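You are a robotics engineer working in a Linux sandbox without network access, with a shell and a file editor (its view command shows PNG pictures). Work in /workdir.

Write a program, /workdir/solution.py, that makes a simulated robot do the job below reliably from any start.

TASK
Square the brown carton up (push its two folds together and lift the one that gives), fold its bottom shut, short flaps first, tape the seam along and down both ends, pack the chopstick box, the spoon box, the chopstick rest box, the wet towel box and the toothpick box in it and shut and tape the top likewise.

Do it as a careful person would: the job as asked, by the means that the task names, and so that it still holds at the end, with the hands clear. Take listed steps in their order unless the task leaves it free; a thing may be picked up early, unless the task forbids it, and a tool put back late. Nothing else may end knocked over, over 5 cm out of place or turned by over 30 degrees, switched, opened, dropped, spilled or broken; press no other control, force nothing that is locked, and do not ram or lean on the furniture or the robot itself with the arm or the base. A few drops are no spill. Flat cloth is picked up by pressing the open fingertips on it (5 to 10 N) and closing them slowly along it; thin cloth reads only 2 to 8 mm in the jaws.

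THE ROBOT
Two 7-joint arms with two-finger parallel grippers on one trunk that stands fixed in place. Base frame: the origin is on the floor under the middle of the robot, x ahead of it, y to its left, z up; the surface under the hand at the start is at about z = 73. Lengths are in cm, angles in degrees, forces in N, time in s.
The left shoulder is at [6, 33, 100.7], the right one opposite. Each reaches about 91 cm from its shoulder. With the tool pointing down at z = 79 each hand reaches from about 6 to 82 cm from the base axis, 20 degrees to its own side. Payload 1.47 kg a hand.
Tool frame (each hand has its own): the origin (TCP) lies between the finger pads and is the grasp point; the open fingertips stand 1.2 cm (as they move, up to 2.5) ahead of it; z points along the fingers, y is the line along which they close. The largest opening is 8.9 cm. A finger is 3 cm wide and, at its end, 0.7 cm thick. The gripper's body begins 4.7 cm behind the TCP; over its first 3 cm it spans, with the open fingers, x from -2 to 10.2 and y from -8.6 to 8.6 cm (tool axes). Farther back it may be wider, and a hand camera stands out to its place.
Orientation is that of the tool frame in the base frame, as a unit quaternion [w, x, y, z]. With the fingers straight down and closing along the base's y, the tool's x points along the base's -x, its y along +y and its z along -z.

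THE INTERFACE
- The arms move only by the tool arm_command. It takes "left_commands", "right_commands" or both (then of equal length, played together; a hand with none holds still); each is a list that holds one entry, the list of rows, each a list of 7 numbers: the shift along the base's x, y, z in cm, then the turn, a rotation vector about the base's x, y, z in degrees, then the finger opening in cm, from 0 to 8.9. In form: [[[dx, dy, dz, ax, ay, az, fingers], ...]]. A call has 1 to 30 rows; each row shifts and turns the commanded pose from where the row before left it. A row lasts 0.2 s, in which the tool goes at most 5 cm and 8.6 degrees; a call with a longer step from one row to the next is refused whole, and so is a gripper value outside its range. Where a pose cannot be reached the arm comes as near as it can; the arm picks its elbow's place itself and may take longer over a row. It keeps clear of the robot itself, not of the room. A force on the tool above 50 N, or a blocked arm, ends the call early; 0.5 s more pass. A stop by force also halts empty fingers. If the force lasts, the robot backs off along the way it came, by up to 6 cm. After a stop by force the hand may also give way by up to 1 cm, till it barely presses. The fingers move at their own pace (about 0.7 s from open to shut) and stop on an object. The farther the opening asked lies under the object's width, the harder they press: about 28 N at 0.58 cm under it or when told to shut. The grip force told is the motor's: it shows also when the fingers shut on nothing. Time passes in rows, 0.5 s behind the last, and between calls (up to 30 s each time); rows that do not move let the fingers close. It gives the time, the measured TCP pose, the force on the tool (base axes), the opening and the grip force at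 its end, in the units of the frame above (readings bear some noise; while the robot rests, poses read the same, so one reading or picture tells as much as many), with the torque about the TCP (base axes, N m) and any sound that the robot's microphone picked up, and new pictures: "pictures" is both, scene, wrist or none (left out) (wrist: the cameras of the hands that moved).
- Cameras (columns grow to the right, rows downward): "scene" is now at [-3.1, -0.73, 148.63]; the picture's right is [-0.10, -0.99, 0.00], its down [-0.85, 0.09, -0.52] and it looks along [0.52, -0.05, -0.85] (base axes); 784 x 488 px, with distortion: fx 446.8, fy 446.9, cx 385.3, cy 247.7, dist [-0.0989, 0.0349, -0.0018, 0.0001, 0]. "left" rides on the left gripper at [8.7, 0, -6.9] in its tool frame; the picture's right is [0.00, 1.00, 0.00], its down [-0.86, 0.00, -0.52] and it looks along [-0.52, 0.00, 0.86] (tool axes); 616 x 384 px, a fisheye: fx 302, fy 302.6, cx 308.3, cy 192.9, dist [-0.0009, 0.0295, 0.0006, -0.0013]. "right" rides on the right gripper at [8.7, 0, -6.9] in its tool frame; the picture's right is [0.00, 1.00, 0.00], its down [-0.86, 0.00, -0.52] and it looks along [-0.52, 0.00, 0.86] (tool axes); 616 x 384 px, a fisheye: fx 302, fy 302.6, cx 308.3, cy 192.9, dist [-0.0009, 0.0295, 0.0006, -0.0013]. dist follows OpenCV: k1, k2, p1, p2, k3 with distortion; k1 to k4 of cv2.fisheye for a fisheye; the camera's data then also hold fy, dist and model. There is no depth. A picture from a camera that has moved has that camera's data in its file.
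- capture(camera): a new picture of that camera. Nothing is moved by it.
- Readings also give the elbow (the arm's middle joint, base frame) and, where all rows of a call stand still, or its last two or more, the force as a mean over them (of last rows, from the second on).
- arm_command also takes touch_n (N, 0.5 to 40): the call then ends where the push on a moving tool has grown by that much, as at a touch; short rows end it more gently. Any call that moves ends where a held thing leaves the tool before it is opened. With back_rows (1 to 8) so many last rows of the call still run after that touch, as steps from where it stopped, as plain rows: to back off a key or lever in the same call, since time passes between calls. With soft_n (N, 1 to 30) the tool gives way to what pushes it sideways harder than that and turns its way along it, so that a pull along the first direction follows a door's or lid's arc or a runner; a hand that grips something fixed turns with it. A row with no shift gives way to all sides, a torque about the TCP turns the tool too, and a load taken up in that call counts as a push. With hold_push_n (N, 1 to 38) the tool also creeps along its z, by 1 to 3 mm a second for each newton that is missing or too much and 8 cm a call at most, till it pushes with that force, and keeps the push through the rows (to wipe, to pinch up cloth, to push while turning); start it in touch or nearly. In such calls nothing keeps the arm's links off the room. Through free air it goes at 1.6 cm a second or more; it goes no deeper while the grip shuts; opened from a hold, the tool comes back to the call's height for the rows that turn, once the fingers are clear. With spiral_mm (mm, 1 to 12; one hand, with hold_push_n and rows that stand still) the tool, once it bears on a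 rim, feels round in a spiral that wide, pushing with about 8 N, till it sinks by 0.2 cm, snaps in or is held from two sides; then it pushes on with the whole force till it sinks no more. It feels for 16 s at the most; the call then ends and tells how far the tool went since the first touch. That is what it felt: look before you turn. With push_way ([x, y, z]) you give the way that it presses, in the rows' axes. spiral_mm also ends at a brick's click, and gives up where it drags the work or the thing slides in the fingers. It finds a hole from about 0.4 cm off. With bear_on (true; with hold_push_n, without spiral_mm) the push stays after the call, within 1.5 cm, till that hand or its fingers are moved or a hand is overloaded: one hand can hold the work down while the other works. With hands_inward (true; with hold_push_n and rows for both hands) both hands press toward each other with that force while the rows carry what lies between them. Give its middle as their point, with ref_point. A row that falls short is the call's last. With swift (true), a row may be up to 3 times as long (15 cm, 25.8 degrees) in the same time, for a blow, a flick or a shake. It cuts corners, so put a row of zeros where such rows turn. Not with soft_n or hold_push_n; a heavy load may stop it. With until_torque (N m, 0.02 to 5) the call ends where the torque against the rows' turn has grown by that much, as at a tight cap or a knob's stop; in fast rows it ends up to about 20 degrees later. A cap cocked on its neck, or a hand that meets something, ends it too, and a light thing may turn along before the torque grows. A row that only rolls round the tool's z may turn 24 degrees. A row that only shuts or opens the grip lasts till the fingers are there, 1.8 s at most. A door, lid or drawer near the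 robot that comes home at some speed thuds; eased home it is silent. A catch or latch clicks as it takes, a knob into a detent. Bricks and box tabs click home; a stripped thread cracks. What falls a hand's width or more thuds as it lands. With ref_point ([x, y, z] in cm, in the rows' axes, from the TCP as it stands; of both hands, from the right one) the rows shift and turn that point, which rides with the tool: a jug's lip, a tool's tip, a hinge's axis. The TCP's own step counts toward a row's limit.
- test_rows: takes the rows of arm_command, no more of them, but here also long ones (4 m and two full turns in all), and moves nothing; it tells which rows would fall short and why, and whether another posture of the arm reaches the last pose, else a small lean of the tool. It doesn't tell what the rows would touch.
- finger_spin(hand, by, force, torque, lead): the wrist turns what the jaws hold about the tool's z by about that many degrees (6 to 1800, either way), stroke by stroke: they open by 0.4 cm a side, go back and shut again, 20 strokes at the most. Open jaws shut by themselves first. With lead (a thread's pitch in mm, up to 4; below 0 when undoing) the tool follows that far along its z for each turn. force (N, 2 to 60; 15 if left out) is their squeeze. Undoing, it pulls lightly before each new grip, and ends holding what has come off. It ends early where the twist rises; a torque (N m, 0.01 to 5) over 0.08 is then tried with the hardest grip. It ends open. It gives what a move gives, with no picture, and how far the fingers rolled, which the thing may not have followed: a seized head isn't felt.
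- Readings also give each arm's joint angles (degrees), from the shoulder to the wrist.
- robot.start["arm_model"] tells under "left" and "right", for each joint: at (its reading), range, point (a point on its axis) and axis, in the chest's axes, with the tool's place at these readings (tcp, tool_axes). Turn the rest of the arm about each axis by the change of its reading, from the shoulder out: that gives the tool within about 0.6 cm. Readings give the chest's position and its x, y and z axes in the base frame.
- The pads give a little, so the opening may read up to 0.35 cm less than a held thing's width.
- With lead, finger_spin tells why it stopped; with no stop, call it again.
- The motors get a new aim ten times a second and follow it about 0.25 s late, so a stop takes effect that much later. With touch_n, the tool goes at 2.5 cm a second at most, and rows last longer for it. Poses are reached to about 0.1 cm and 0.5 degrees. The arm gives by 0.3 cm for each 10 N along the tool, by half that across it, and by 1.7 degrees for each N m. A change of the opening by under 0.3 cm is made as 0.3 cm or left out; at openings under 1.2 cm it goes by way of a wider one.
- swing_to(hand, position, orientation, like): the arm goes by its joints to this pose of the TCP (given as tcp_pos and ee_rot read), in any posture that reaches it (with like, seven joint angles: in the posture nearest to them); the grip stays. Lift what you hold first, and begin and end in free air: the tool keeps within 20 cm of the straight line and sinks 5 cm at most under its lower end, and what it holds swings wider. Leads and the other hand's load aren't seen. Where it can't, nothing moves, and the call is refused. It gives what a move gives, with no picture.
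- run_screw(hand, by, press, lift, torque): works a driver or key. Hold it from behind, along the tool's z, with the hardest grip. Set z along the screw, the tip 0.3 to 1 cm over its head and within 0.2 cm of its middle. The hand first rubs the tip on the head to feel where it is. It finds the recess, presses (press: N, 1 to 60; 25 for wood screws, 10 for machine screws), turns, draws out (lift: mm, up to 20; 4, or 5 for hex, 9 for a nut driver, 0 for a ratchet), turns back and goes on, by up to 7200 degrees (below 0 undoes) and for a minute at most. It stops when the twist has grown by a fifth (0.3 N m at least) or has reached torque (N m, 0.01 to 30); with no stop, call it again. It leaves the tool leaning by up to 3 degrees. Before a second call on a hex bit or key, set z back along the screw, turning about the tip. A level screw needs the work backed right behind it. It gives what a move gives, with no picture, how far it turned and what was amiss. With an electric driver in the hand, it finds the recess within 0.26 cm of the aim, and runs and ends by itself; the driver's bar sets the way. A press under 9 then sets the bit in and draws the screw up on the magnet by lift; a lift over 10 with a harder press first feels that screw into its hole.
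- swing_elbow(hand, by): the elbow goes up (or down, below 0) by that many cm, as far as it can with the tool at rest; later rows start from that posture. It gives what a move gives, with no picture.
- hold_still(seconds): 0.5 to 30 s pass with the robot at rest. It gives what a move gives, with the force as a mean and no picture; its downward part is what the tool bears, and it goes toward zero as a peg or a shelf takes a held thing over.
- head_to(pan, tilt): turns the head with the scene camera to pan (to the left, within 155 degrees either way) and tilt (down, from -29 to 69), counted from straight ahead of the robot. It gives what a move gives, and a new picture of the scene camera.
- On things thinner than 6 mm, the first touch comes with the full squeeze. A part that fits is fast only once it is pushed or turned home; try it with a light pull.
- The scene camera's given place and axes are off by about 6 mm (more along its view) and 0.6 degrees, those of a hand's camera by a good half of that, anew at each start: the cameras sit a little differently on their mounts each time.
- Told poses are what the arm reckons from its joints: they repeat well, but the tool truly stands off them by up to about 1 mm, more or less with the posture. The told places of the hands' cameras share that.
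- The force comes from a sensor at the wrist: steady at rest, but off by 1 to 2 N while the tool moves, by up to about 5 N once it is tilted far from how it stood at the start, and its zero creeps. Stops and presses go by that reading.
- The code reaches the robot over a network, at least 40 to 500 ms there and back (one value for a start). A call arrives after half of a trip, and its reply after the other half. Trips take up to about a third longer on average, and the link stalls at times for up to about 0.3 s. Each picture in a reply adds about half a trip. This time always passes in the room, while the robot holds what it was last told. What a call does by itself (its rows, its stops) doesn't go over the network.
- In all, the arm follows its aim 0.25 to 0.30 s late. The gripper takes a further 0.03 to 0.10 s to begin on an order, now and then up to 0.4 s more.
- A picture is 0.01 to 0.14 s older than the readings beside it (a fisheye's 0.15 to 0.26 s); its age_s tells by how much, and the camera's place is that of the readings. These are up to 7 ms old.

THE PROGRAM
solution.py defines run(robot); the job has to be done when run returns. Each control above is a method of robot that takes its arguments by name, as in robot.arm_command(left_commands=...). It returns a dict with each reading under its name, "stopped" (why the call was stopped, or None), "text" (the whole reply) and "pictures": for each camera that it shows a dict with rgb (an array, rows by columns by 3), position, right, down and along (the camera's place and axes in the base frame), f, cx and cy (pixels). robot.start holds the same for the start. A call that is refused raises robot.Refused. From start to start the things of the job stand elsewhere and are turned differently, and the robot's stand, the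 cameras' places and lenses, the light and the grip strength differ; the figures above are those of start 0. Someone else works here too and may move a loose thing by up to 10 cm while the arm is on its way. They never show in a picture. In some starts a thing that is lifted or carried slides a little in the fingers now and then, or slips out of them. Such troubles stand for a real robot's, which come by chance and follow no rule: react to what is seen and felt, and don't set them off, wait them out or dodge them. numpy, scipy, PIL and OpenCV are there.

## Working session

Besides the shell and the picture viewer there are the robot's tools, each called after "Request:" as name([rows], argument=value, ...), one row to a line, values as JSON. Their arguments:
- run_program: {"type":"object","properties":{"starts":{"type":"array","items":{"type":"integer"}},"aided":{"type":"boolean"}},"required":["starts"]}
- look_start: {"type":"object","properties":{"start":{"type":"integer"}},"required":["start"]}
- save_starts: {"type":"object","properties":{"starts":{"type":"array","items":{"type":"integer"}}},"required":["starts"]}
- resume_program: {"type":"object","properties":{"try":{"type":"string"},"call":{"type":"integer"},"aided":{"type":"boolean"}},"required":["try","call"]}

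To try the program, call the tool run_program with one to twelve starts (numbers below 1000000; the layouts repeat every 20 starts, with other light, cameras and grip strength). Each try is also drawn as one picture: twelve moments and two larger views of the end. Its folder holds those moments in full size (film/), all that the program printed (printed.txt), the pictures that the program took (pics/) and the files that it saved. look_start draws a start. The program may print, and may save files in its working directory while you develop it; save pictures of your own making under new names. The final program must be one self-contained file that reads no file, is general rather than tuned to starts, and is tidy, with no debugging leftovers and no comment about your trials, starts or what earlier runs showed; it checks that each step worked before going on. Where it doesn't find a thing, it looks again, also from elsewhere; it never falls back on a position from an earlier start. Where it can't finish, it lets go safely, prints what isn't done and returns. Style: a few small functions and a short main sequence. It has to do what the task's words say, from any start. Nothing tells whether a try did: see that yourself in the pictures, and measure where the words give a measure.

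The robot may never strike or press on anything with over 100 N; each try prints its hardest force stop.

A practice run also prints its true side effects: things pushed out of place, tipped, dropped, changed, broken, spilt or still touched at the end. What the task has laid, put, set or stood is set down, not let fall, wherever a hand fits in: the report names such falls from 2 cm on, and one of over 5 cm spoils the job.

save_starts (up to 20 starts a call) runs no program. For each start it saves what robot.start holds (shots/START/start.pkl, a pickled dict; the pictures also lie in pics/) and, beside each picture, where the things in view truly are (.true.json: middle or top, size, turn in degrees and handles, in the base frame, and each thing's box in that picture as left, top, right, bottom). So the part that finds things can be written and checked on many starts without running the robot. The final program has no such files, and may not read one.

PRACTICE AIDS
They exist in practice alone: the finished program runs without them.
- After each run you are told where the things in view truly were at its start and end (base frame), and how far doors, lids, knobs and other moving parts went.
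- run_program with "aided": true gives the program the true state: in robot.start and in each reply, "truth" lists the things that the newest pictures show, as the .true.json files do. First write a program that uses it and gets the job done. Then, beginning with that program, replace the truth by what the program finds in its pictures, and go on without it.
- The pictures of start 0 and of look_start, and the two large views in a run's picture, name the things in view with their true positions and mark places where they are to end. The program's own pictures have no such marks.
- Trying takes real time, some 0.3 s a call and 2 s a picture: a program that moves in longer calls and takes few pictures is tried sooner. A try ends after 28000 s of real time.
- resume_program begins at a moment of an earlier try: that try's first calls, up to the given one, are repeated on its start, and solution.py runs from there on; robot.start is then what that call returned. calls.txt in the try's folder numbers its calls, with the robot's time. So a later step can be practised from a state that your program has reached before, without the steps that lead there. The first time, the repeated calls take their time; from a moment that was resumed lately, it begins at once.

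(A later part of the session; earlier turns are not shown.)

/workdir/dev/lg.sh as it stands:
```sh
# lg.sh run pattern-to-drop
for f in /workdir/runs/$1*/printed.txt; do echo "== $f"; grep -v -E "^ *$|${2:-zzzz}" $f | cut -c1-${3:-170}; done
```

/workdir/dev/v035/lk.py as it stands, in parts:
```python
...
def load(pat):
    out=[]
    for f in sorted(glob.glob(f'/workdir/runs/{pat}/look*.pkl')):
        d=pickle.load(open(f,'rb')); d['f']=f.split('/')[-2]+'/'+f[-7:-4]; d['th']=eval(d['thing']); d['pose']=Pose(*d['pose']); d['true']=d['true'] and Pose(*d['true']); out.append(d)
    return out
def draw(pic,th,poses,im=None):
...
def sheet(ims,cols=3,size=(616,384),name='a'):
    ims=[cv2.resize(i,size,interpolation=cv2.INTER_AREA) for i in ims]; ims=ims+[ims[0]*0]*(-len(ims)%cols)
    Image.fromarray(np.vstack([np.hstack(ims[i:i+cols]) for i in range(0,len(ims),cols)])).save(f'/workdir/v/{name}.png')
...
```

```bash
cd /workdir; sh dev/lg.sh 035_start36 'both|squeeze|swing|board ' 175 | awk '$1>150 && $1<385 || !($1+0)' | head -60; echo; sh dev/lg.sh 035_start31 'both|swing|board ' 175 | awk '$1>100 && $1<310' | head -50
```

```text
== /workdir/runs/035_start36/printed.txt
  159 bare carton 0.0
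  164 angles W 88.5 88.5 91.5 B 95.5 97.4 -0.5 0.0 T -0.0 -0.0 - - [38.0, 0.3, 87.4] -90.0 90
  176 angles W 88.4 88.4 91.6 B 94.9 94.6 -1.3 0.0 T - -0.0 - 3.0 [37.9, 0.2, 87.4] -90.0 90
  182 press right 16 [15.   1.2]
  193 angles W 88.7 88.7 91.3 B 87.8 84.9 39.6 0.0 T -0.0 -0.0 - - [37.8, 0.2, 87.4] -90.0 90
  200 press right 16 [14.2  1.3]
  208 angles W 89.7 89.7 90.3 B 86.2 86.8 35.4 40.7 T -0.0 - - 1.8 [37.9, -0.1, 87.4] -90.0 90
  211 find HALF_SHUT [47. -1.] 0.0 q 0.43 err [ 0.4 -0.9  0. ]
  217 survey HALF_SHUT [46.6 -0.1] -0.1 q 0.82 err [-0.   0.  -0.1]
  234 press left 22 [20.1  2. ]
  234 angles W 89.9 - 90.1 B 90.0 90.0 90.3 90.3 T -0.0 - 0.2 3.1 [38.2, -0.1, 87.4] -90.0 90
  234 find HALF_SHUT [47.1 -0.6] -0.1 q 0.34 err [ 0.2 -0.5 -0.1]
  238 survey HALF_SHUT [46.9 -1. ] -0.5 q 0.84 err [ 0.  -0.9 -0.5]
  241 find GUNS[0] [ 35.  -29.5] -5 q 0.62 err None
  245 survey GUNS[0] [ 35.3 -31.6] 0.4 q 0.60 err None
  247 bare tape gun 0.0
  258 grip 28.1 l[47.   7.5 94.3]F[ 0  0 19]w8.3 r[ 36.2 -31.6  76.8]F[ 0 -1  0]w2.2
  262 gun [ 4.7 -1.7  1.3] 53 T [-0.19, -0.34, 0.02] F [0.3, 0.1, 0.0]
  271 gun [ 4.9 -1.7  1.5] 80 T [-0.03, 0.0, 0.03] F [0.4, -0.2, -4.5]
  276 press right 6.5 [6.6 2.8]
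  279 roll [ -0.4 -12.6  -0.3]  l[47.   7.6 94.2]F[ 0  2 19]w8.4 r[ 46.5 -24.  107.6]F[ 0 -5 -5]w2.2
  282 STOP stopped in row 4 (left hand): the held thing left the tool; the commanded pose is now the 
      moved red tape gun [47.8, -25.3, 103.5] [40.5, -29.8, 76.9] 0.0 2
  299 STOP stopped in row 3 (right hand): the force on the tool passed its limit at 50 N (the reading
TROUBLE seal: the tape does not take
  299 angles W - 89.9 - B 87.4 87.3 50.6 - T - -0.0 1.4 1.0 [38.1, 0.0, 87.4] -91.0 90
  302 find HALF_SHUT [47. -1.] 0.0 q 0.41 err [ 0.2 -0.8  1. ]
  308 survey HALF_SHUT [46.7 -0. ] -0.8 q 0.78 err [-0.1  0.1  0.2]
  321 press left 22 [19.7  2. ]
  321 angles W 89.9 - 90.1 B 90.0 90.0 90.3 90.3 T -0.0 - -0.5 2.7 [38.4, 0.0, 87.4] -91.0 90
  321 find HALF_SHUT [47.2 -0.5] -0.8 q 0.37 err [ 0.1 -0.4  0.2]
  327 survey HALF_SHUT [47.1 -1. ] -0.8 q 0.87 err [ 0.  -1.   0.2]
  330 find GUNS[0] [ 41. -38.] 27 q 0.38 err None
  336 survey GUNS[0] [ 42.7 -40.8] 32.1 q 0.57 err None
      moved red tape gun [34.8, -25.3, 117.2] [45.0, -37.3, 76.7] 30.0 0
  337 bare tape gun 0.0
TROUBLE seal: something is in the way of the handle
  342 angles W 90.0 - 90.0 B 89.6 89.6 87.6 86.5 T -0.0 - - 2.8 [38.5, 0.1, 87.4] -91.0 90
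  344 STOP stopped in row 4 (left hand): the held thing left the tool; the commanded pose is now the 
  346 find HALF_SHUT [47. -1.] 0.0 q 0.41 err [-0.1 -0.9  1. ]
  351 survey HALF_SHUT [47.1 -0. ] -1.0 q 0.76 err [-0.  0.  0.]
  363 press left 22 [20.4  1.9]
  363 angles W 89.9 - 90.1 B 90.0 90.0 90.3 90.3 T -0.0 - -1.1 2.8 [38.5, 0.1, 87.4] -91.0 90
  363 find HALF_SHUT [47.6 -0.5] -1.0 q 0.38 err [ 0.4 -0.5  0. ]
  368 survey HALF_SHUT [47.3 -1. ] -1.0 q 0.88 err [-0.  -0.9 -0. ]
  370 find GUNS[0] [ 41. -38.] 27 q 0.38 err None
  375 survey GUNS[0] [ 42.7 -40.8] 32.1 q 0.55 err None
  377 bare tape gun 0.0
TROUBLE seal: something is in the way of the handle
  382 angles W 89.9 - 90.1 B 89.6 89.6 87.7 86.0 T -0.0 - - 2.7 [38.6, 0.1, 87.4] -91.0 90
  383 STOP stopped in row 4 (left hand): the held thing left the tool; the commanded pose is now the 
TROUBLE seal: something is in the way of the handle
TROUBLE seal: something is in the way of the handle
TROUBLE seal: something is in the way of the handle
Stopped: something is in the way of the handle. Not done: taping the bottom, putting the tape gun aside, laying it on its side, standing it upright, packing the chopstick box,

  102 held l[36.5 44.1 98.4]F[0 0 0]w0.0 r[37.3 12.3 87.6]F[-2 -6 11]w5.1
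  113 STOP stopped in row 3 (right hand): the held thing left the tool; the commanded pose is now the
  121 angles W 93.2 93.2 86.8 B 0.0 0.0 - 0.0 T 0.0 - - 0.0 [40.3, 12.5, 74.0] -90.0 0
  121 find TUBE [40. 13.] 0 q 0.59 err [-0.3  0.5  0. ]
  129 survey TUBE [39.9 13.3] -0.1 q 0.64 err [-0.4  0.8 -0.1]
  146 bare carton 0.0
  155 squeeze -0.4 6.3 l[38.9 28.5 82.5]F[0 5 2]w3.0 r[38.6 -1.9 82.5]F[-2 -8  1]w3.0
  156 squeeze -0.72 10.5 l[38.9 28.5 82.5]F[-1 10  2]w3.0 r[38.6 -1.8 82.5]F[ -2 -12   1]w3.0
  157 squeeze -0.87 13.0 l[38.9 28.6 82.5]F[-1 12  3]w3.0 r[38.6 -1.8 82.4]F[ -2 -15   1]w3.0
  164 down 0.69 l[46.6 17.1 89.2]F[0 2 0]w3.0 r[ 47.9 -13.3  89.3]F[-2 -2  0]w3.0
  171 find STANDING [47.  2.] 2.2 q 0.39 err [-0.4 -0.2 -0.8]
  178 survey STANDING [48.2  1.9] 2.6 q 0.32 err [ 0.9 -0.2 -0.4]
  182 survey STANDING [47.6 -1. ] 4.8 q 0.16 err [ 0.2 -3.1  1.8]
  186 survey STANDING [48.2  1.9] 2.6 q 0.33 err [ 0.8 -0.2 -0.4]
  190 survey STANDING [47.5 -1.1] 4.5 q 0.17 err [ 0.1 -3.3  1.5]
  193 survey STANDING [48.2  1.9] 2.7 q 0.33 err [ 0.9 -0.2 -0.3]
  207 bare carton 0.0
  213 angles W 91.1 91.1 88.9 B 98.4 95.8 0.2 0.0 T 0.0 -0.0 - - [38.7, 0.7, 87.4] -88.0 90
  226 angles W 90.8 90.8 89.2 B 96.6 95.7 0.2 0.0 T 0.0 - - 2.4 [38.6, 0.7, 87.4] -87.0 90
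  235 press right 16 [14.7  1.2]
  247 angles W 90.6 90.6 89.4 B 85.6 87.2 39.8 0.0 T 0.0 -0.0 - - [38.5, 0.7, 87.4] -88.0 90
  258 press right 16 [15.3  1.4]
  267 angles W 89.7 89.7 90.3 B 86.4 86.8 37.8 41.4 T 0.0 - - 1.8 [38.6, 0.9, 87.4] -88.0 90
  271 find HALF_SHUT [47.5  1.5] 2.2 q 0.45 err [0.2 0.3 0.2]
  277 survey HALF_SHUT [47.2  1.2] 2.6 q 0.40 err [-0.1 -0.   0.6]
  281 survey HALF_SHUT [48.3  1.3] 2.3 q 0.45 err [1.  0.1 0.3]
  299 press left 22 [16.3  2. ]
  299 angles W 92.1 92.1 87.9 B 89.2 89.6 84.4 67.9 T 0.0 - - -3.9 [35.5, 0.9, 87.1] -90.0 89
  299 find HALF_SHUT [44.3  1.3] 2.3 q 0.26 err [0.1 0.4 2.3]
  306 survey HALF_SHUT [43.9  1.1] 1.1 q 0.63 err [-0.2 -0.   0.1]
  309 find GUNS[0] [ 36.  -20.5] -5 q 0.56 err None
```

View /workdir/runs/035_start36/film.png

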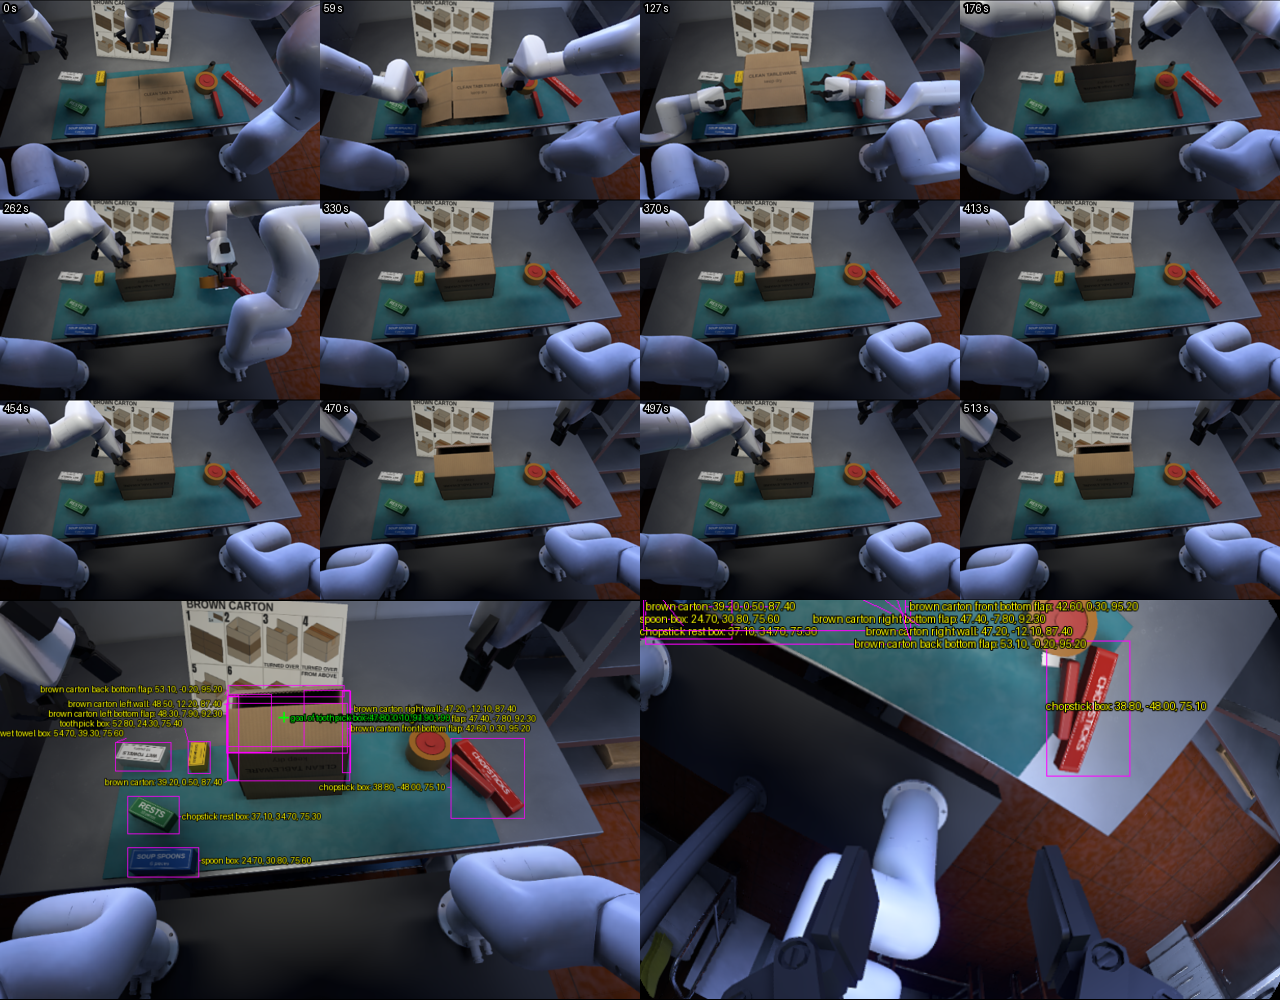

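```bash
cd /workdir; for s in 21 29 33; do sh dev/lg.sh 035_start$s 'both|squeeze|board |bare|angles|HALF_SHUT|swing left|press left' 165 | awk '/grip/{c++} c>0' | head -48; echo ======; done
```

```text
  293 grip 21.3 l[60.4  7.4 94.2]F[ 0  0 15]w8.5 r[ 62.5 -30.   76.8]F[-4 -1  3]w2.2
  299 gun [ 3.8 -1.8  0. ] 66 T [-0.09, -0.01, -0.06] F [2.0, -0.3, -1.1]
  307 STOP stopped in row 9 (right hand): the held thing left the tool; the commanded pose is now the
  310 STOP stopped in row 3 (left hand): the held thing left the tool; the commanded pose is now the 
TROUBLE seal: stopped in row 9 (right hand): the held thing left the tool; the commanded pose is now the measured one
      moved red tape gun [46.5, -28.3, 88.4] [54.7, -37.0, 76.5] 110.0 174
  318 swing right 9.6 [ 24. -48.  -3. 125. -11.  81.  21.]
  339 swing right 4.5 [  4. -48.   6. 125.   1.  80.   9.]
  347 swing right 7.9 [ 24. -48.  -3. 125. -11.  81.  21.]
  357 find GUNS[2] [ 60.5 -32.5] 147 q 0.28 err None
  357 swing right 18.1 [ -20.  -39.   16.  110.   13.  111. -150.]
  366 survey GUNS[2] [ 70.4 -44.1] 152.6 q 0.41 err None
  369 survey GUNS[3] [ 68.6 -42.6] 153.1 q 0.15 err None
  371 survey GUNS[1] [ 60.4 -38.9] 156.4 q 0.27 err None
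  374 survey GUNS[3] [ 68.8 -42.8] 152.6 q 0.22 err None
  377 survey GUNS[1] [ 60.4 -39. ] 156.4 q 0.27 err None
TROUBLE seal: the tape gun is not where it was seen
  379 STOP stopped in row 4 (left hand): the held thing left the tool; the commanded pose is now the 
  382 swing right 8.5 [ 18. -48.  -1. 125.  -7.  80.  17.]
  405 swing right 8.1 [ 24. -48.  -3. 125. -11.  81.  21.]
  414 find GUNS[1] [ 61.5 -34.5] 155 q 0.28 err None
  414 swing right 22.4 [  83.  -51.  -30.  109.  -21.  116. -102.]
  422 survey GUNS[3] [ 70.8 -44.3] 154.3 q 0.29 err None
  424 survey GUNS[2] [ 59.1 -36.9] 140.6 q 0.22 err None
  426 survey GUNS[3] [ 70.5 -44.6] 154.0 q 0.35 err None
  430 survey GUNS[2] [ 67.4 -42.8] 154.0 q 0.27 err None
  433 survey GUNS[2] [ 70.4 -44.2] 153.9 q 0.37 err None
TROUBLE seal: the tape gun is not where it was seen
  434 STOP stopped in row 4 (left hand): the held thing left the tool; the commanded pose is now the 
  438 swing right 8.4 [ 24. -48.  -3. 125. -11.  81.  21.]
  460 swing right 4.3 [  4. -48.   6. 125.   1.  80.   9.]
  468 swing right 7.9 [ 24. -48.  -3. 125. -11.  81.  21.]
  478 find GUNS[2] [ 60.5 -32.5] 147 q 0.28 err None
  478 swing right 18.1 [ -20.  -39.   16.  110.   13.  111. -150.]
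  487 survey GUNS[1] [ 60.3 -38.8] 156.1 q 0.26 err None
  490 survey GUNS[3] [ 68.7 -42.5] 154.0 q 0.15 err None
  493 survey GUNS[1] [ 60.4 -38.9] 156.3 q 0.26 err None
  495 survey GUNS[3] [ 68.6 -42.5] 152.7 q 0.17 err None
  498 survey GUNS[1] [ 60.4 -38.9] 156.5 q 0.26 err None
TROUBLE seal: the tape gun is not where it was seen
  500 STOP stopped in row 3 (left hand): the held thing left the tool; the commanded pose is now the 
  503 swing right 8.6 [ 18. -48.  -1. 125.  -7.  80.  17.]
  528 swing right 4.2 [  4. -48.   6. 125.   1.  80.   9.]
  535 swing right 8.0 [ 24. -48.  -3. 125. -11.  81.  21.]
  544 find GUNS[1] [ 61.5 -34.5] 155 q 0.28 err None
  544 swing right 22.4 [  83.  -51.  -30.  109.  -21.  116. -102.]
  552 survey GUNS[3] [ 71. -44.] 153.9 q 0.35 err None
  554 survey GUNS[2] [ 67.5 -42.8] 154.3 q 0.26 err None
======
  258 grip 22.3 l[49.6  8.8 93.9]F[ 2  0 13]w8.5 r[ 36.5 -31.3  76.8]F[0 0 1]w2.2
  262 gun [ 3.8 -1.7  0. ] 66 T [-0.13, -0.08, -0.01] F [-0.9, 0.0, -1.9]
  264 STOP stopped in row 5 (right hand): the held thing left the tool; the commanded pose is now the
TROUBLE seal: stopped in row 5 (right hand): the held thing left the tool; the commanded pose is now the measured one
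  265 STOP stopped in row 3 (left hand): the held thing left the tool; the commanded pose is now the 
  268 swing right 7.0 [  8. -48.   4. 125.  -2.  80.  12.]
      moved red tape gun [37.2, -29.6, 88.4] [30.8, -23.2, 78.2] -9.0 90
  286 swing right 6.2 [  8. -48.   4. 125.  -2.  80.  12.]
  293 find GUNS[3] [ 36.  -22.5] -21 q 0.53 err None
  293 swing right 18.8 [  8. -47.   7. 124.  -8.  83.  34.]
  298 survey GUNS[2] [ 30.2 -23.4] -9.3 q 0.47 err None
  300 survey GUNS[3] [ 33.6 -24.3] -9.1 q 0.60 err None
  306 swing right 4.8 [ 17. -38.  -2. 112.  -1. 106.  15.]
TROUBLE seal: the tape gun stood on its edge
  323 STOP stopped in row 3 (left hand): the held thing left the tool; the commanded pose is now the 
      moved red tape gun [30.8, -23.2, 78.2] [28.8, -28.0, 77.3] -63.0 12
  325 swing right 6.5 [  8. -48.   4. 125.  -2.  80.  12.]
  343 swing right 6.3 [  8. -48.   4. 125.  -2.  80.  12.]
  351 find GUNS[2] [ 29. -22.] 299 q 0.48 err None
  351 swing right 27.1 [-35. -53.  28. 118.   5.  94.  49.]
  357 survey GUNS[0] [ 25.8 -25.2] 298.5 q 0.63 err None
  369 grip 22.2 l[49.1  9.  94.2]F[-1  0 19]w8.6 r[ 26.1 -25.9  76.8]F[-1 -1  1]w2.2
  373 gun [ 3.7 -1.7 -0. ] 67 T [-0.16, 0.32, 0.18] F [1.7, -0.1, 1.6]
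  381 gun [ 3.8 -1.7  0. ] 90 T [-0.01, 0.37, 0.11] F [2.8, -0.6, -1.6]
  388 press right 6.5 [5.7 3.8]
  390 roll [ -0.3 -12.7   0.3] rip, rip l[49.1  9.1 94.2]F[ 0  1 18]w8.6 r[ 48.7 -21.9 108. ]F[ 3 -4  0]w2.2
  400 press right 7.5 [4.1 2. ]
  402 STOP stopped in row 3 (left hand): the held thing left the tool; the commanded pose is now the 
  412 SHORT [ 35.5 -31.2  96.6] 10.58785757123309 70.43809144182683 [-121.5, -65.7, 107.2, 75.7, 174.7, -94.6, 102.0]
TROUBLE seal: the right hand feels nothing to press on
  413 SHORT [ 17.  -26.9 121.5] 33.696759305495206 70.42844954935693 [-121.4, -64.7, 106.7, 75.7, 174.1, -94.9, 101.3]
  413 swing right 9.9 [  8. -48.   4. 125.  -2.  80.  12.]
  413 REFUSED
  419 SHORT [ 44.   -8.5 152.3] 34.370545847154816 59.97509967948097 [-142.2, -51.1, 65.9, 20.0, 76.7, 86.7, 77.3]
TROUBLE seal: the right hand fell short of its aim
  422 SHORT [ 43.3 -25.5 124.1] 34.32195192992711 59.983074256905 [-107.2, -77.8, 75.3, 107.6, 96.3, 53.5, 29.5]
  422 swing right 4.1 [  3. -48.   6. 125.   1.  80.   9.]
      moved red tape gun [73.7, -34.5, 108.4] [36.4, -25.5, 76.7] -9.0 0
  431 swing right 6.1 [  8. -48.   4. 125.  -2.  80.  12.]
  446 swing right 6.2 [  8. -48.   4. 125.  -2.  80.  12.]
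  455 find GUNS[0] [ 33.5 -23.5] -13 q 0.57 err None
  455 swing right 23.9 [  1. -48.   9. 125.  -2.  81.  21.]
  459 survey GUNS[0] [ 32.2 -26.6] -8.0 q 0.49 err None
  462 survey GUNS[0] [ 32.5 -26.6] -8.3 q 0.50 err None
  475 grip 22.0 l[49.3  9.1 94.3]F[-1  0 19]w8.5 r[ 33.3 -26.7  76.8]F[-2 -1  4]w2.2
  480 gun [ 3.7 -1.8  0. ] 67 T [-0.18, -0.06, -0.03] F [-1.1, -0.1, -0.9]
  490 gun [ 3.8 -1.7 -0. ] 89 T [-0.01, 0.29, 0.1] F [2.5, -0.5, -2.2]
  496 press right 6.5 [5.9 2.3]
======
  362 grip 27.6 l[54.2  1.4 94.4]F[ 0  0 19]w8.3 r[ 41.5 -43.   76.8]F[ 0 -1  0]w2.2
  366 gun [ 3.7 -1.7  0.2] 67 T [-0.19, -0.01, 0.11] F [0.7, 0.2, -2.4]
  371 STOP stopped in row 17 (right hand): the held thing left the tool; the commanded pose is now th
TROUBLE seal: stopped in row 17 (right hand): the held thing left the tool; the commanded pose is now the measured one
  373 STOP stopped in row 3 (left hand): the held thing left the tool; the commanded pose is now the 
  376 swing right 6.7 [  4. -48.   6. 126.   1.  80.   9.]
  399 swing right 5.2 [  4. -48.   6. 126.   1.  80.   9.]
  407 find GUNS[3] [ 41.5 -50.5] 163 q 0.44 err None
  407 swing right 31.0 [-97. -64.  36.  99.  21. 149. 133.]
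  415 survey GUNS[1] [ 29.8 -52.3] 155.0 q 0.14 err None
  418 survey GUNS[3] [ 39.6 -56.3] 167.1 q 0.26 err None
  421 survey GUNS[3] [ 39.6 -55.1] 167.6 q 0.28 err None
  425 survey GUNS[2] [ 40.1 -55.3] 167.0 q 0.26 err None
  428 survey GUNS[3] [ 39.7 -56.3] 167.1 q 0.25 err None
TROUBLE seal: the tape gun is not where it was seen
  430 STOP stopped in row 4 (left hand): the held thing left the tool; the commanded pose is now the 
  433 swing right 4.8 [  4. -48.   6. 126.   1.  80.   9.]
  443 swing right 5.1 [  4. -48.   6. 126.   1.  80.   9.]
  465 swing right 5.2 [  4. -48.   6. 126.   1.  80.   9.]
  474 find GUNS[3] [ 41.5 -50.5] 163 q 0.44 err None
  474 swing right 31.0 [-97. -64.  36.  99.  21. 149. 133.]
  483 survey GUNS[2] [ 39.9 -56.5] 166.7 q 0.26 err None
  486 survey GUNS[3] [ 39.7 -55.9] 167.3 q 0.28 err None
  489 survey GUNS[3] [ 39.7 -55. ] 167.4 q 0.28 err None
  493 survey GUNS[2] [ 39.4 -56.5] 166.8 q 0.27 err None
  496 survey GUNS[3] [ 39.7 -56.2] 167.2 q 0.27 err None
TROUBLE seal: the tape gun is not where it was seen
  498 STOP stopped in row 4 (left hand): the held thing left the tool; the commanded pose is now the 
  502 swing right 4.8 [  4. -48.   6. 126.   1.  80.   9.]
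  510 swing right 5.1 [  4. -48.   6. 126.   1.  80.   9.]
  530 swing right 5.2 [  4. -48.   6. 126.   1.  80.   9.]
  539 find GUNS[3] [ 41.5 -50.5] 163 q 0.44 err None
  539 swing right 31.0 [-97. -64.  36.  99.  21. 149. 133.]
  548 survey GUNS[2] [ 40.1 -56.4] 167.1 q 0.26 err None
  551 survey GUNS[3] [ 40.  -55.1] 167.2 q 0.24 err None
  554 survey GUNS[3] [ 39.7 -54.9] 167.2 q 0.30 err None
  557 survey GUNS[2] [ 40.5 -55.3] 166.9 q 0.27 err None
  560 survey GUNS[3] [ 39.9 -56.4] 166.9 q 0.24 err None
TROUBLE seal: the tape gun is not where it was seen
  563 STOP stopped in row 4 (left hand): the held thing left the tool; the commanded pose is now the 
  565 swing right 4.8 [  4. -48.   6. 126.   1.  80.   9.]
  576 swing right 5.1 [  4. -48.   6. 126.   1.  80.   9.]
  595 swing right 5.2 [  4. -48.   6. 126.   1.  80.   9.]
  605 find GUNS[3] [ 41.5 -50.5] 163 q 0.44 err None
  605 swing right 31.0 [-97. -64.  36.  99.  21. 149. 133.]
  613 survey GUNS[2] [ 40.1 -56.3] 167.1 q 0.25 err None
  616 survey GUNS[3] [ 39.6 -56.3] 167.1 q 0.26 err None
  620 survey GUNS[3] [ 39.7 -54.9] 167.4 q 0.28 err None
======
```

```bash
cd /workdir; grep -h -E '^ *[0-9]+ gun \[' runs/03[3-5]_start*/printed.txt | wc -l; for f in runs/03[2-5]_start*/printed.txt; do echo $f $(grep -E '^ *[0-9]+ (gun \[|grip [0-9])' $f | sed -E 's/ *[0-9]+ gun \[ *([-0-9.]+) +([-0-9.]+) +([-0-9.]+) *\] ([0-9]+).*/(\1,\3|\4)/; s/ *[0-9]+ grip ([0-9.]+) .*/G\1/'); done | cut -c6-250; grep -l 'left the tool' runs/*/printed.txt | wc -l;  grep -E 'TROUBLE.*left the tool' runs/*/printed.txt | cut -c1-120
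```

```text
68
032_start1/printed.txt
033_start0/printed.txt
034_start0/printed.txt G28.3 (3.7,0.1|67) (3.7,0.1|89) (3.7,0.1|89)
034_start1/printed.txt
034_start13/printed.txt
034_start16/printed.txt
034_start18/printed.txt
034_start2/printed.txt G28.0 (3.8,0.|67) (3.8,-0.|89) (3.8,-0.|90) G28.3 (3.7,0.2|67) (3.8,0.|90)
034_start3/printed.txt G28.0 (3.7,0.2|67) (3.7,0.1|89) (3.7,0.1|90) G27.7 (4.,0.3|64) (4.,0.3|87) G27.8 (3.8,0.1|67) (3.7,0.1|89) (3.8,0.1|90)
034_start6/printed.txt G20.9 (3.9,0.|66)
035_start0/printed.txt G27.6 (3.7,0.1|67) (4.,0.4|94) (4.,0.2|92)
035_start2/printed.txt G28.0 (3.8,0.1|66) (3.9,0.|89) (3.9,-0.|90) G27.3 (3.7,0.|67) (4.,0.3|94) (4.,0.3|93)
035_start21/printed.txt G21.3 (3.8,0.|66)
035_start26/printed.txt G28.0 (3.8,0.|66) (3.7,0.|88) (3.7,-0.|90) G28.0 (3.7,0.|67) (3.7,0.|89) (3.7,0.|90)
035_start28/printed.txt G20.5 (3.8,0.1|66) (4.,0.3|93) (4.2,0.1|92) G19.7 (3.8,0.|67) (3.8,0.|89) (3.9,-0.|90)
035_start29/printed.txt G22.3 (3.8,0.|66) G22.2 (3.7,-0.|67) (3.8,0.|90) G22.0 (3.7,0.|67) (3.8,-0.|89) G21.5 (3.8,-0.|66) (4.1,0.4|95)
035_start31/printed.txt G27.6 (3.8,0.|66) (3.8,0.|89) G27.3 (3.7,0.1|67) (3.7,0.2|89)
035_start33/printed.txt G27.6 (3.7,0.2|67)
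035_start36/printed.txt G28.1 (4.7,1.3|53) (4.9,1.5|80)
035_start37/printed.txt G28.1 (3.7,0.1|67) (3.7,0.1|89) (3.7,-0.|90) G28.0 (3.8,0.1|66) (3.8,-0.|89) (3.9,-0.1|90)
035_start38/printed.txt G22.3 (3.7,0.1|67) (3.7,0.1|90) (3.7,0.1|90)
035_start39/printed.txt G26.6 (3.8,0.1|67) (4.1,0.3|92) (3.9,0.1|91) G27.1 (3.8,0.|66) (3.8,0.1|89) (3.7,0.|90)
26
runs/034_start2/printed.txt:TROUBLE pack: stopped in row 4 (left hand): the held thing left the tool; the commanded pose
runs/034_start2/printed.txt:TROUBLE pack: stopped in row 5 (left hand): the held thing left the tool; the commanded pose
runs/035_start2/printed.txt:TROUBLE pack: stopped in row 4 (left hand): the held thing left the tool; the commanded pose
runs/035_start21/printed.txt:TROUBLE seal: stopped in row 9 (right hand): the held thing left the tool; the commanded po
runs/035_start29/printed.txt:TROUBLE seal: stopped in row 5 (right hand): the held thing left the tool; the commanded po
runs/035_start33/printed.txt:TROUBLE seal: stopped in row 17 (right hand): the held thing left the tool; the commanded p
```

```bash
cd /workdir; python3 - <<'E'
exec(open('dev/lk.py').read())
ims=[]
for r,t0 in (('035_start21',350),('035_start33',400),('035_start29',290)):
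    L=[x for x in load(r) if x['t']>t0 and 'GUN' in x['thing']][:3]
    for d in L:
        print(d['f'],d['thing'],d['pose'][:2],d['q'],{k:(v['centre'],v['yaw'],v['tilt']) for k,v in d['truth'].items() if 'gun' in k or 'chopstick box' in k})
        ims.append(draw(d['picture'],d['th'],[d['pose']]))
sheet(ims,3)
print(d['truth'].get('red tape gun'), load('035_start21')[1]['truth'].keys())
E
```

```text
035_start21/025 GUNS[2] (array([ 60.5, -32.5,  73.8]), 147) 0.27906817 {'chopstick box': ([70.3, -44.9, 75.3], 151.0, 0)}
035_start21/026 GUNS[2] (array([ 70.4, -44.1,  73.8]), np.float64(152.63414006068737)) 0.41496925042243354 {'chopstick box': ([70.3, -44.9, 75.3], 151.0, 0)}
035_start21/027 GUNS[3] (array([ 68.6, -42.6,  73.8]), np.float64(153.08638026063568)) 0.1457514039784814 {'chopstick box': ([70.3, -44.9, 75.3], 151.0, 0)}
035_start33/028 GUNS[3] (array([ 41.5, -50.5,  73.8]), 163) 0.44357646 {'chopstick box': ([38.2, -56.0, 75.3], -15.0, 0)}
035_start33/029 GUNS[1] (array([ 29.8, -52.3,  73.8]), np.float64(155.04653563409255)) 0.13896244313625933 {'chopstick box': ([38.2, -56.0, 75.3], -15.0, 0)}
035_start33/030 GUNS[3] (array([ 39.6, -56.3,  73.8]), np.float64(167.0757747089563)) 0.2580801120277109 {'chopstick box': ([38.2, -56.0, 75.3], -15.0, 0)}
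035_start29/022 GUNS[3] (array([ 36. , -22.5,  73.8]), -21) 0.5341887 {'chopstick box': ([40.9, -45.3, 75.3], -178.0, 0)}
035_start29/023 GUNS[2] (array([ 30.2, -23.4,  73.8]), np.float64(-9.307053173475246)) 0.4658942690487524 {'chopstick box': ([40.9, -45.3, 75.3], -178.0, 0)}
035_start29/024 GUNS[3] (array([ 33.6, -24.3,  73.8]), np.float64(-9.135868464984467)) 0.5971658175871561 {'chopstick box': ([40.9, -45.3, 75.3], -178.0, 0)}
None dict_keys(['brown carton', 'chopstick box', 'brown carton inside', 'spoon box', 'chopstick rest box', 'wet towel box', 'toothpick box'])
```

View /workdir/v/a.png

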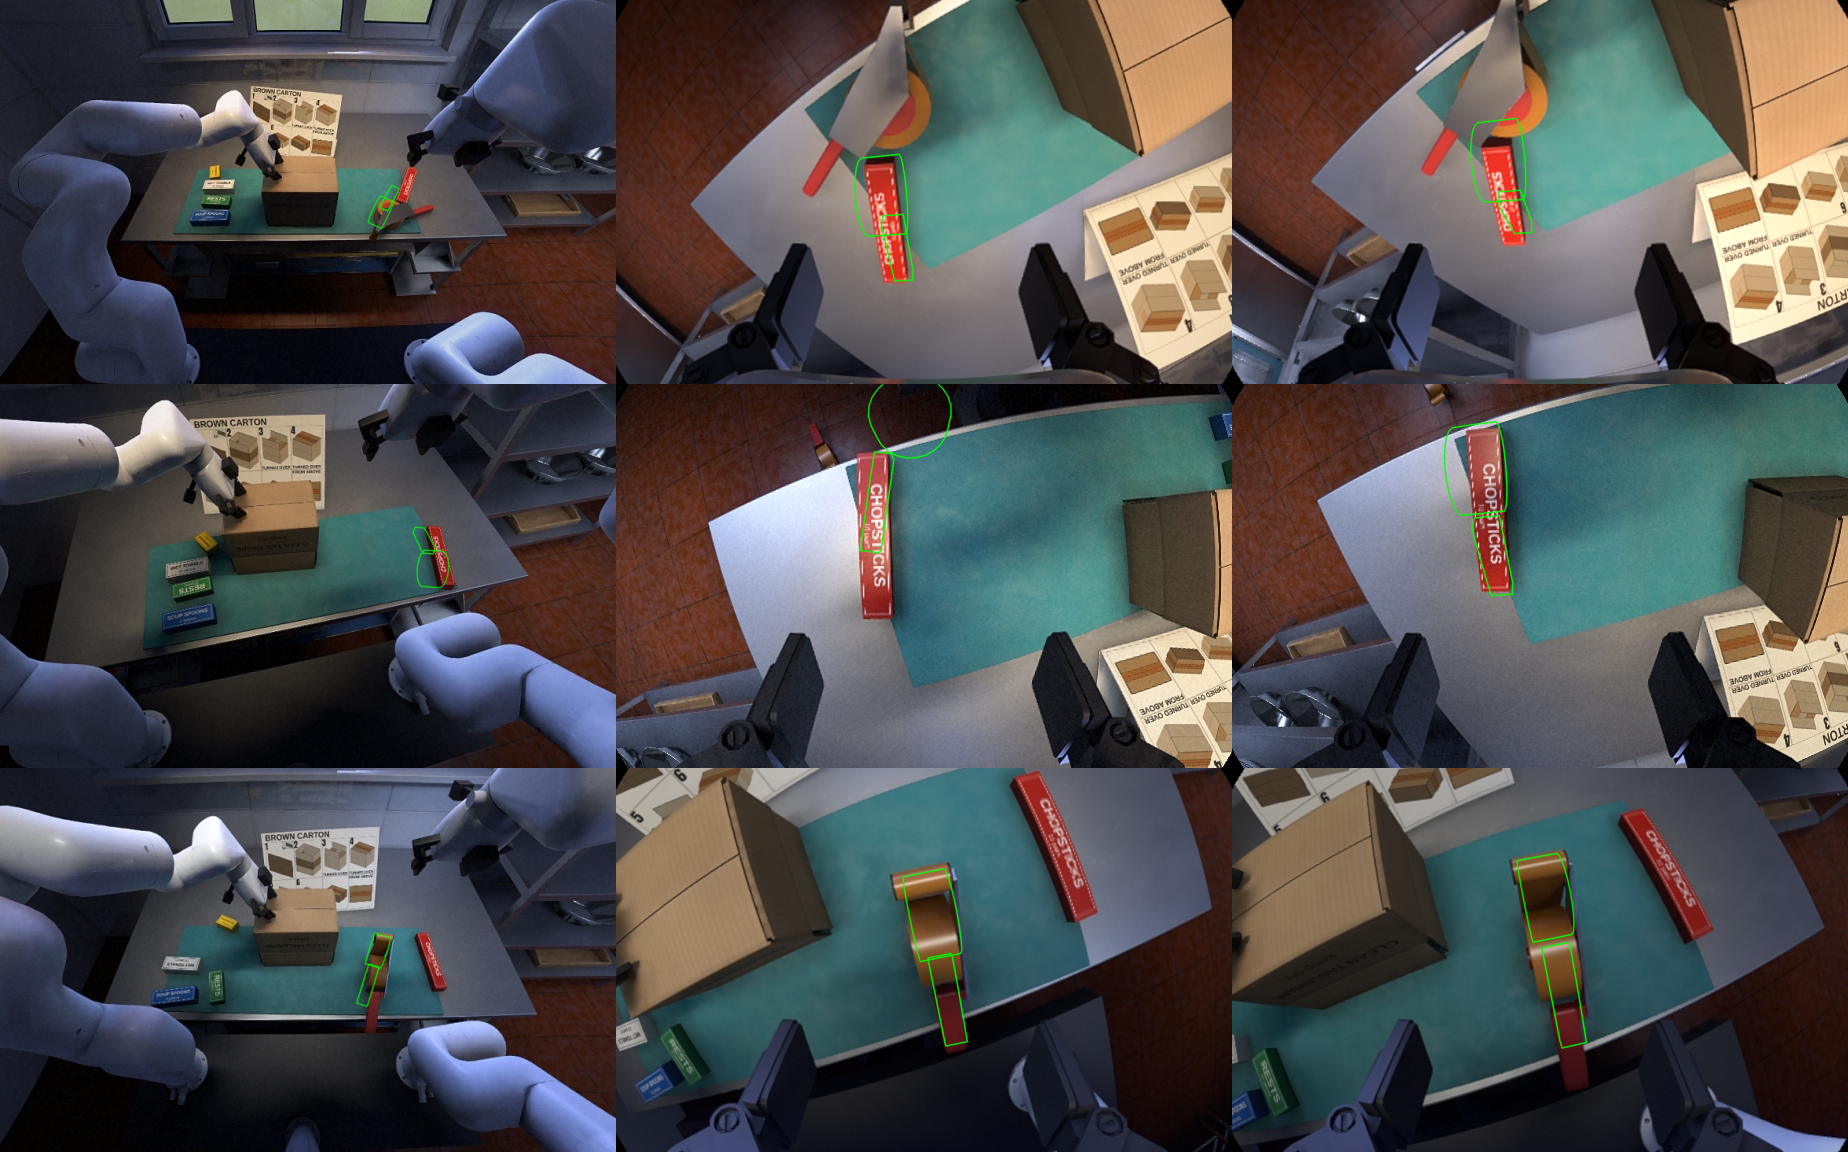

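```bash
cd /workdir; ls runs/035_start36/pics | head -50 | tr '\n' ' '; grep -n capture runs/035_start36/calls.txt | awk '$2>255 && $2<275'; grep -n capture runs/035_start0/calls.txt | awk '$2>240 && $2<340'; grep -E ' gun \[|grip' runs/035_start0/printed.txt | cut -c1-100
```

```text
000_left.json 000_left.png 000_right.json 000_right.png 000_scene.json 000_scene.png 002_scene.json 002_scene.png 003_scene.json 003_scene.png 008_right.json 008_right.png 013_right.json 013_right.png 017_scene.json 017_scene.png 022_right.json 022_right.png 028_scene.json 028_scene.png 042_scene.json 042_scene.png 060_scene.json 060_scene.png 061_scene.json 061_scene.png 065_right.json 065_right.png 072_scene.json 072_scene.png 084_scene.json 084_scene.png 088_right.json 088_right.png 095_scene.json 095_scene.png 098_scene.json 098_scene.png 104_scene.json 104_scene.png 116_scene.json 116_scene.png 127_scene.json 127_scene.png 129_scene.json 129_scene.png 133_right.json 133_right.png 145_scene.json 145_scene.png 140:140 261.7 s capture
143:143 271.4 s capture
106:106 240.2 s capture
110:110 245.8 s capture
120:120 264.8 s capture
121:121 265.2 s capture
125:125 271.0 s capture
127:127 274.8 s capture
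131:131 281.5 s capture
133:133 283.8 s capture
139:139 300.1 s capture
142:142 309.8 s capture
  295 grip 27.6 l[51.4  7.6 94.4]F[ 0 -1 19]w8.2 r[ 40.9 -30.   76.8]F[ 2 -1  0]w2.2
  300 gun [ 3.7 -1.7  0.1] 67 T [-0.23, -0.34, 0.18] F [1.1, 1.4, 0.6]
  310 gun [ 4.  -1.8  0.4] 94 T [-0.02, 0.14, 0.24] F [1.3, -1.6, -3.4]
  372 gun [ 4.  -1.7  0.2] 92 T [0.8, 0.1, 0.19] F [1.6, 2.7, -3.4]
      moved red tape gun [51.3, 22.6, 98.3] [44.0, -28.0, 76.7] 0.0 0
  540 grip r[ 47.3 -44.4  77. ]F[0 0 0]w4.2
  602 grip l[32.2 33.7 78. ]F[0 0 3]w5.0
```

```bash
cd /workdir; python3 - <<'E'
exec(open('dev/lk.py').read())
f=['035_start0/pics/139_right.png','035_start0/pics/142_right.png','035_start36/pics/140_right.png','035_start36/pics/143_right.png','035_start0/film/04*','035_start0/pics/131_right.png']
ims=[np.array(Image.open(glob.glob('runs/'+x)[0]).convert('RGB')) for x in f]
sheet(ims,3)
E
```

```text
Traceback (most recent call last):
  File "<stdin>", line 3, in <module>
IndexError: list index out of range
```

View /workdir/v/a.png

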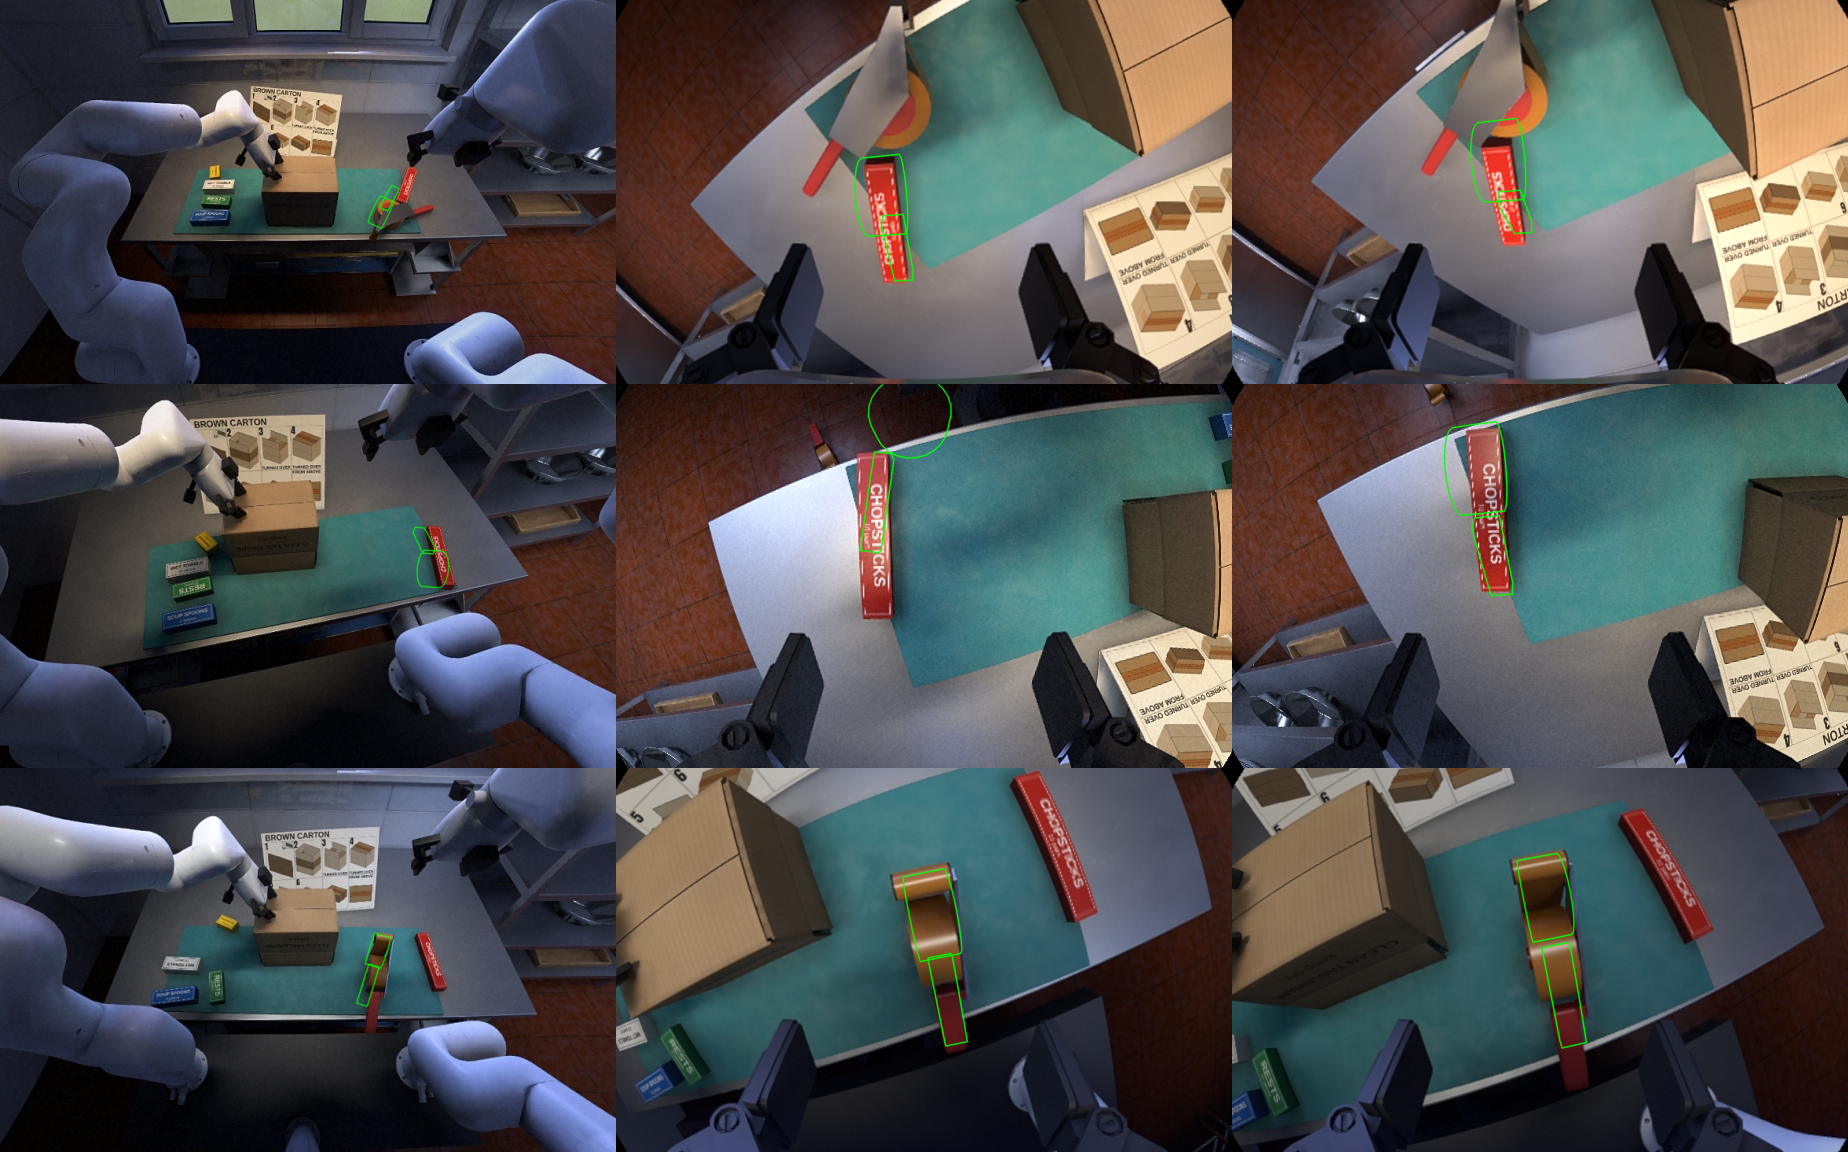

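```bash
cd /workdir; ls runs/035_start0/pics/1[2-9]*right.png runs/035_start36/pics/1[2-9]*right.png | tr '\n' ' '; python3 - <<'E'
exec(open('dev/lk.py').read())
a=sorted(glob.glob('runs/035_start0/pics/1[3-9]*right.png')); b=sorted(glob.glob('runs/035_start36/pics/1[3-9]*right.png'))
f=a[1:4]+b[1:4]; print(f)
sheet([np.array(Image.open(x).convert('RGB')) for x in f],3)
E
```

```text
runs/035_start0/pics/134_right.png runs/035_start0/pics/150_right.png runs/035_start0/pics/156_right.png runs/035_start0/pics/165_right.png runs/035_start0/pics/168_right.png runs/035_start36/pics/133_right.png runs/035_start36/pics/150_right.png runs/035_start36/pics/156_right.png runs/035_start36/pics/165_right.png runs/035_start36/pics/168_right.png runs/035_start36/pics/188_right.png ['runs/035_start0/pics/150_right.png', 'runs/035_start0/pics/156_right.png', 'runs/035_start0/pics/165_right.png', 'runs/035_start36/pics/150_right.png', 'runs/035_start36/pics/156_right.png', 'runs/035_start36/pics/165_right.png']
```

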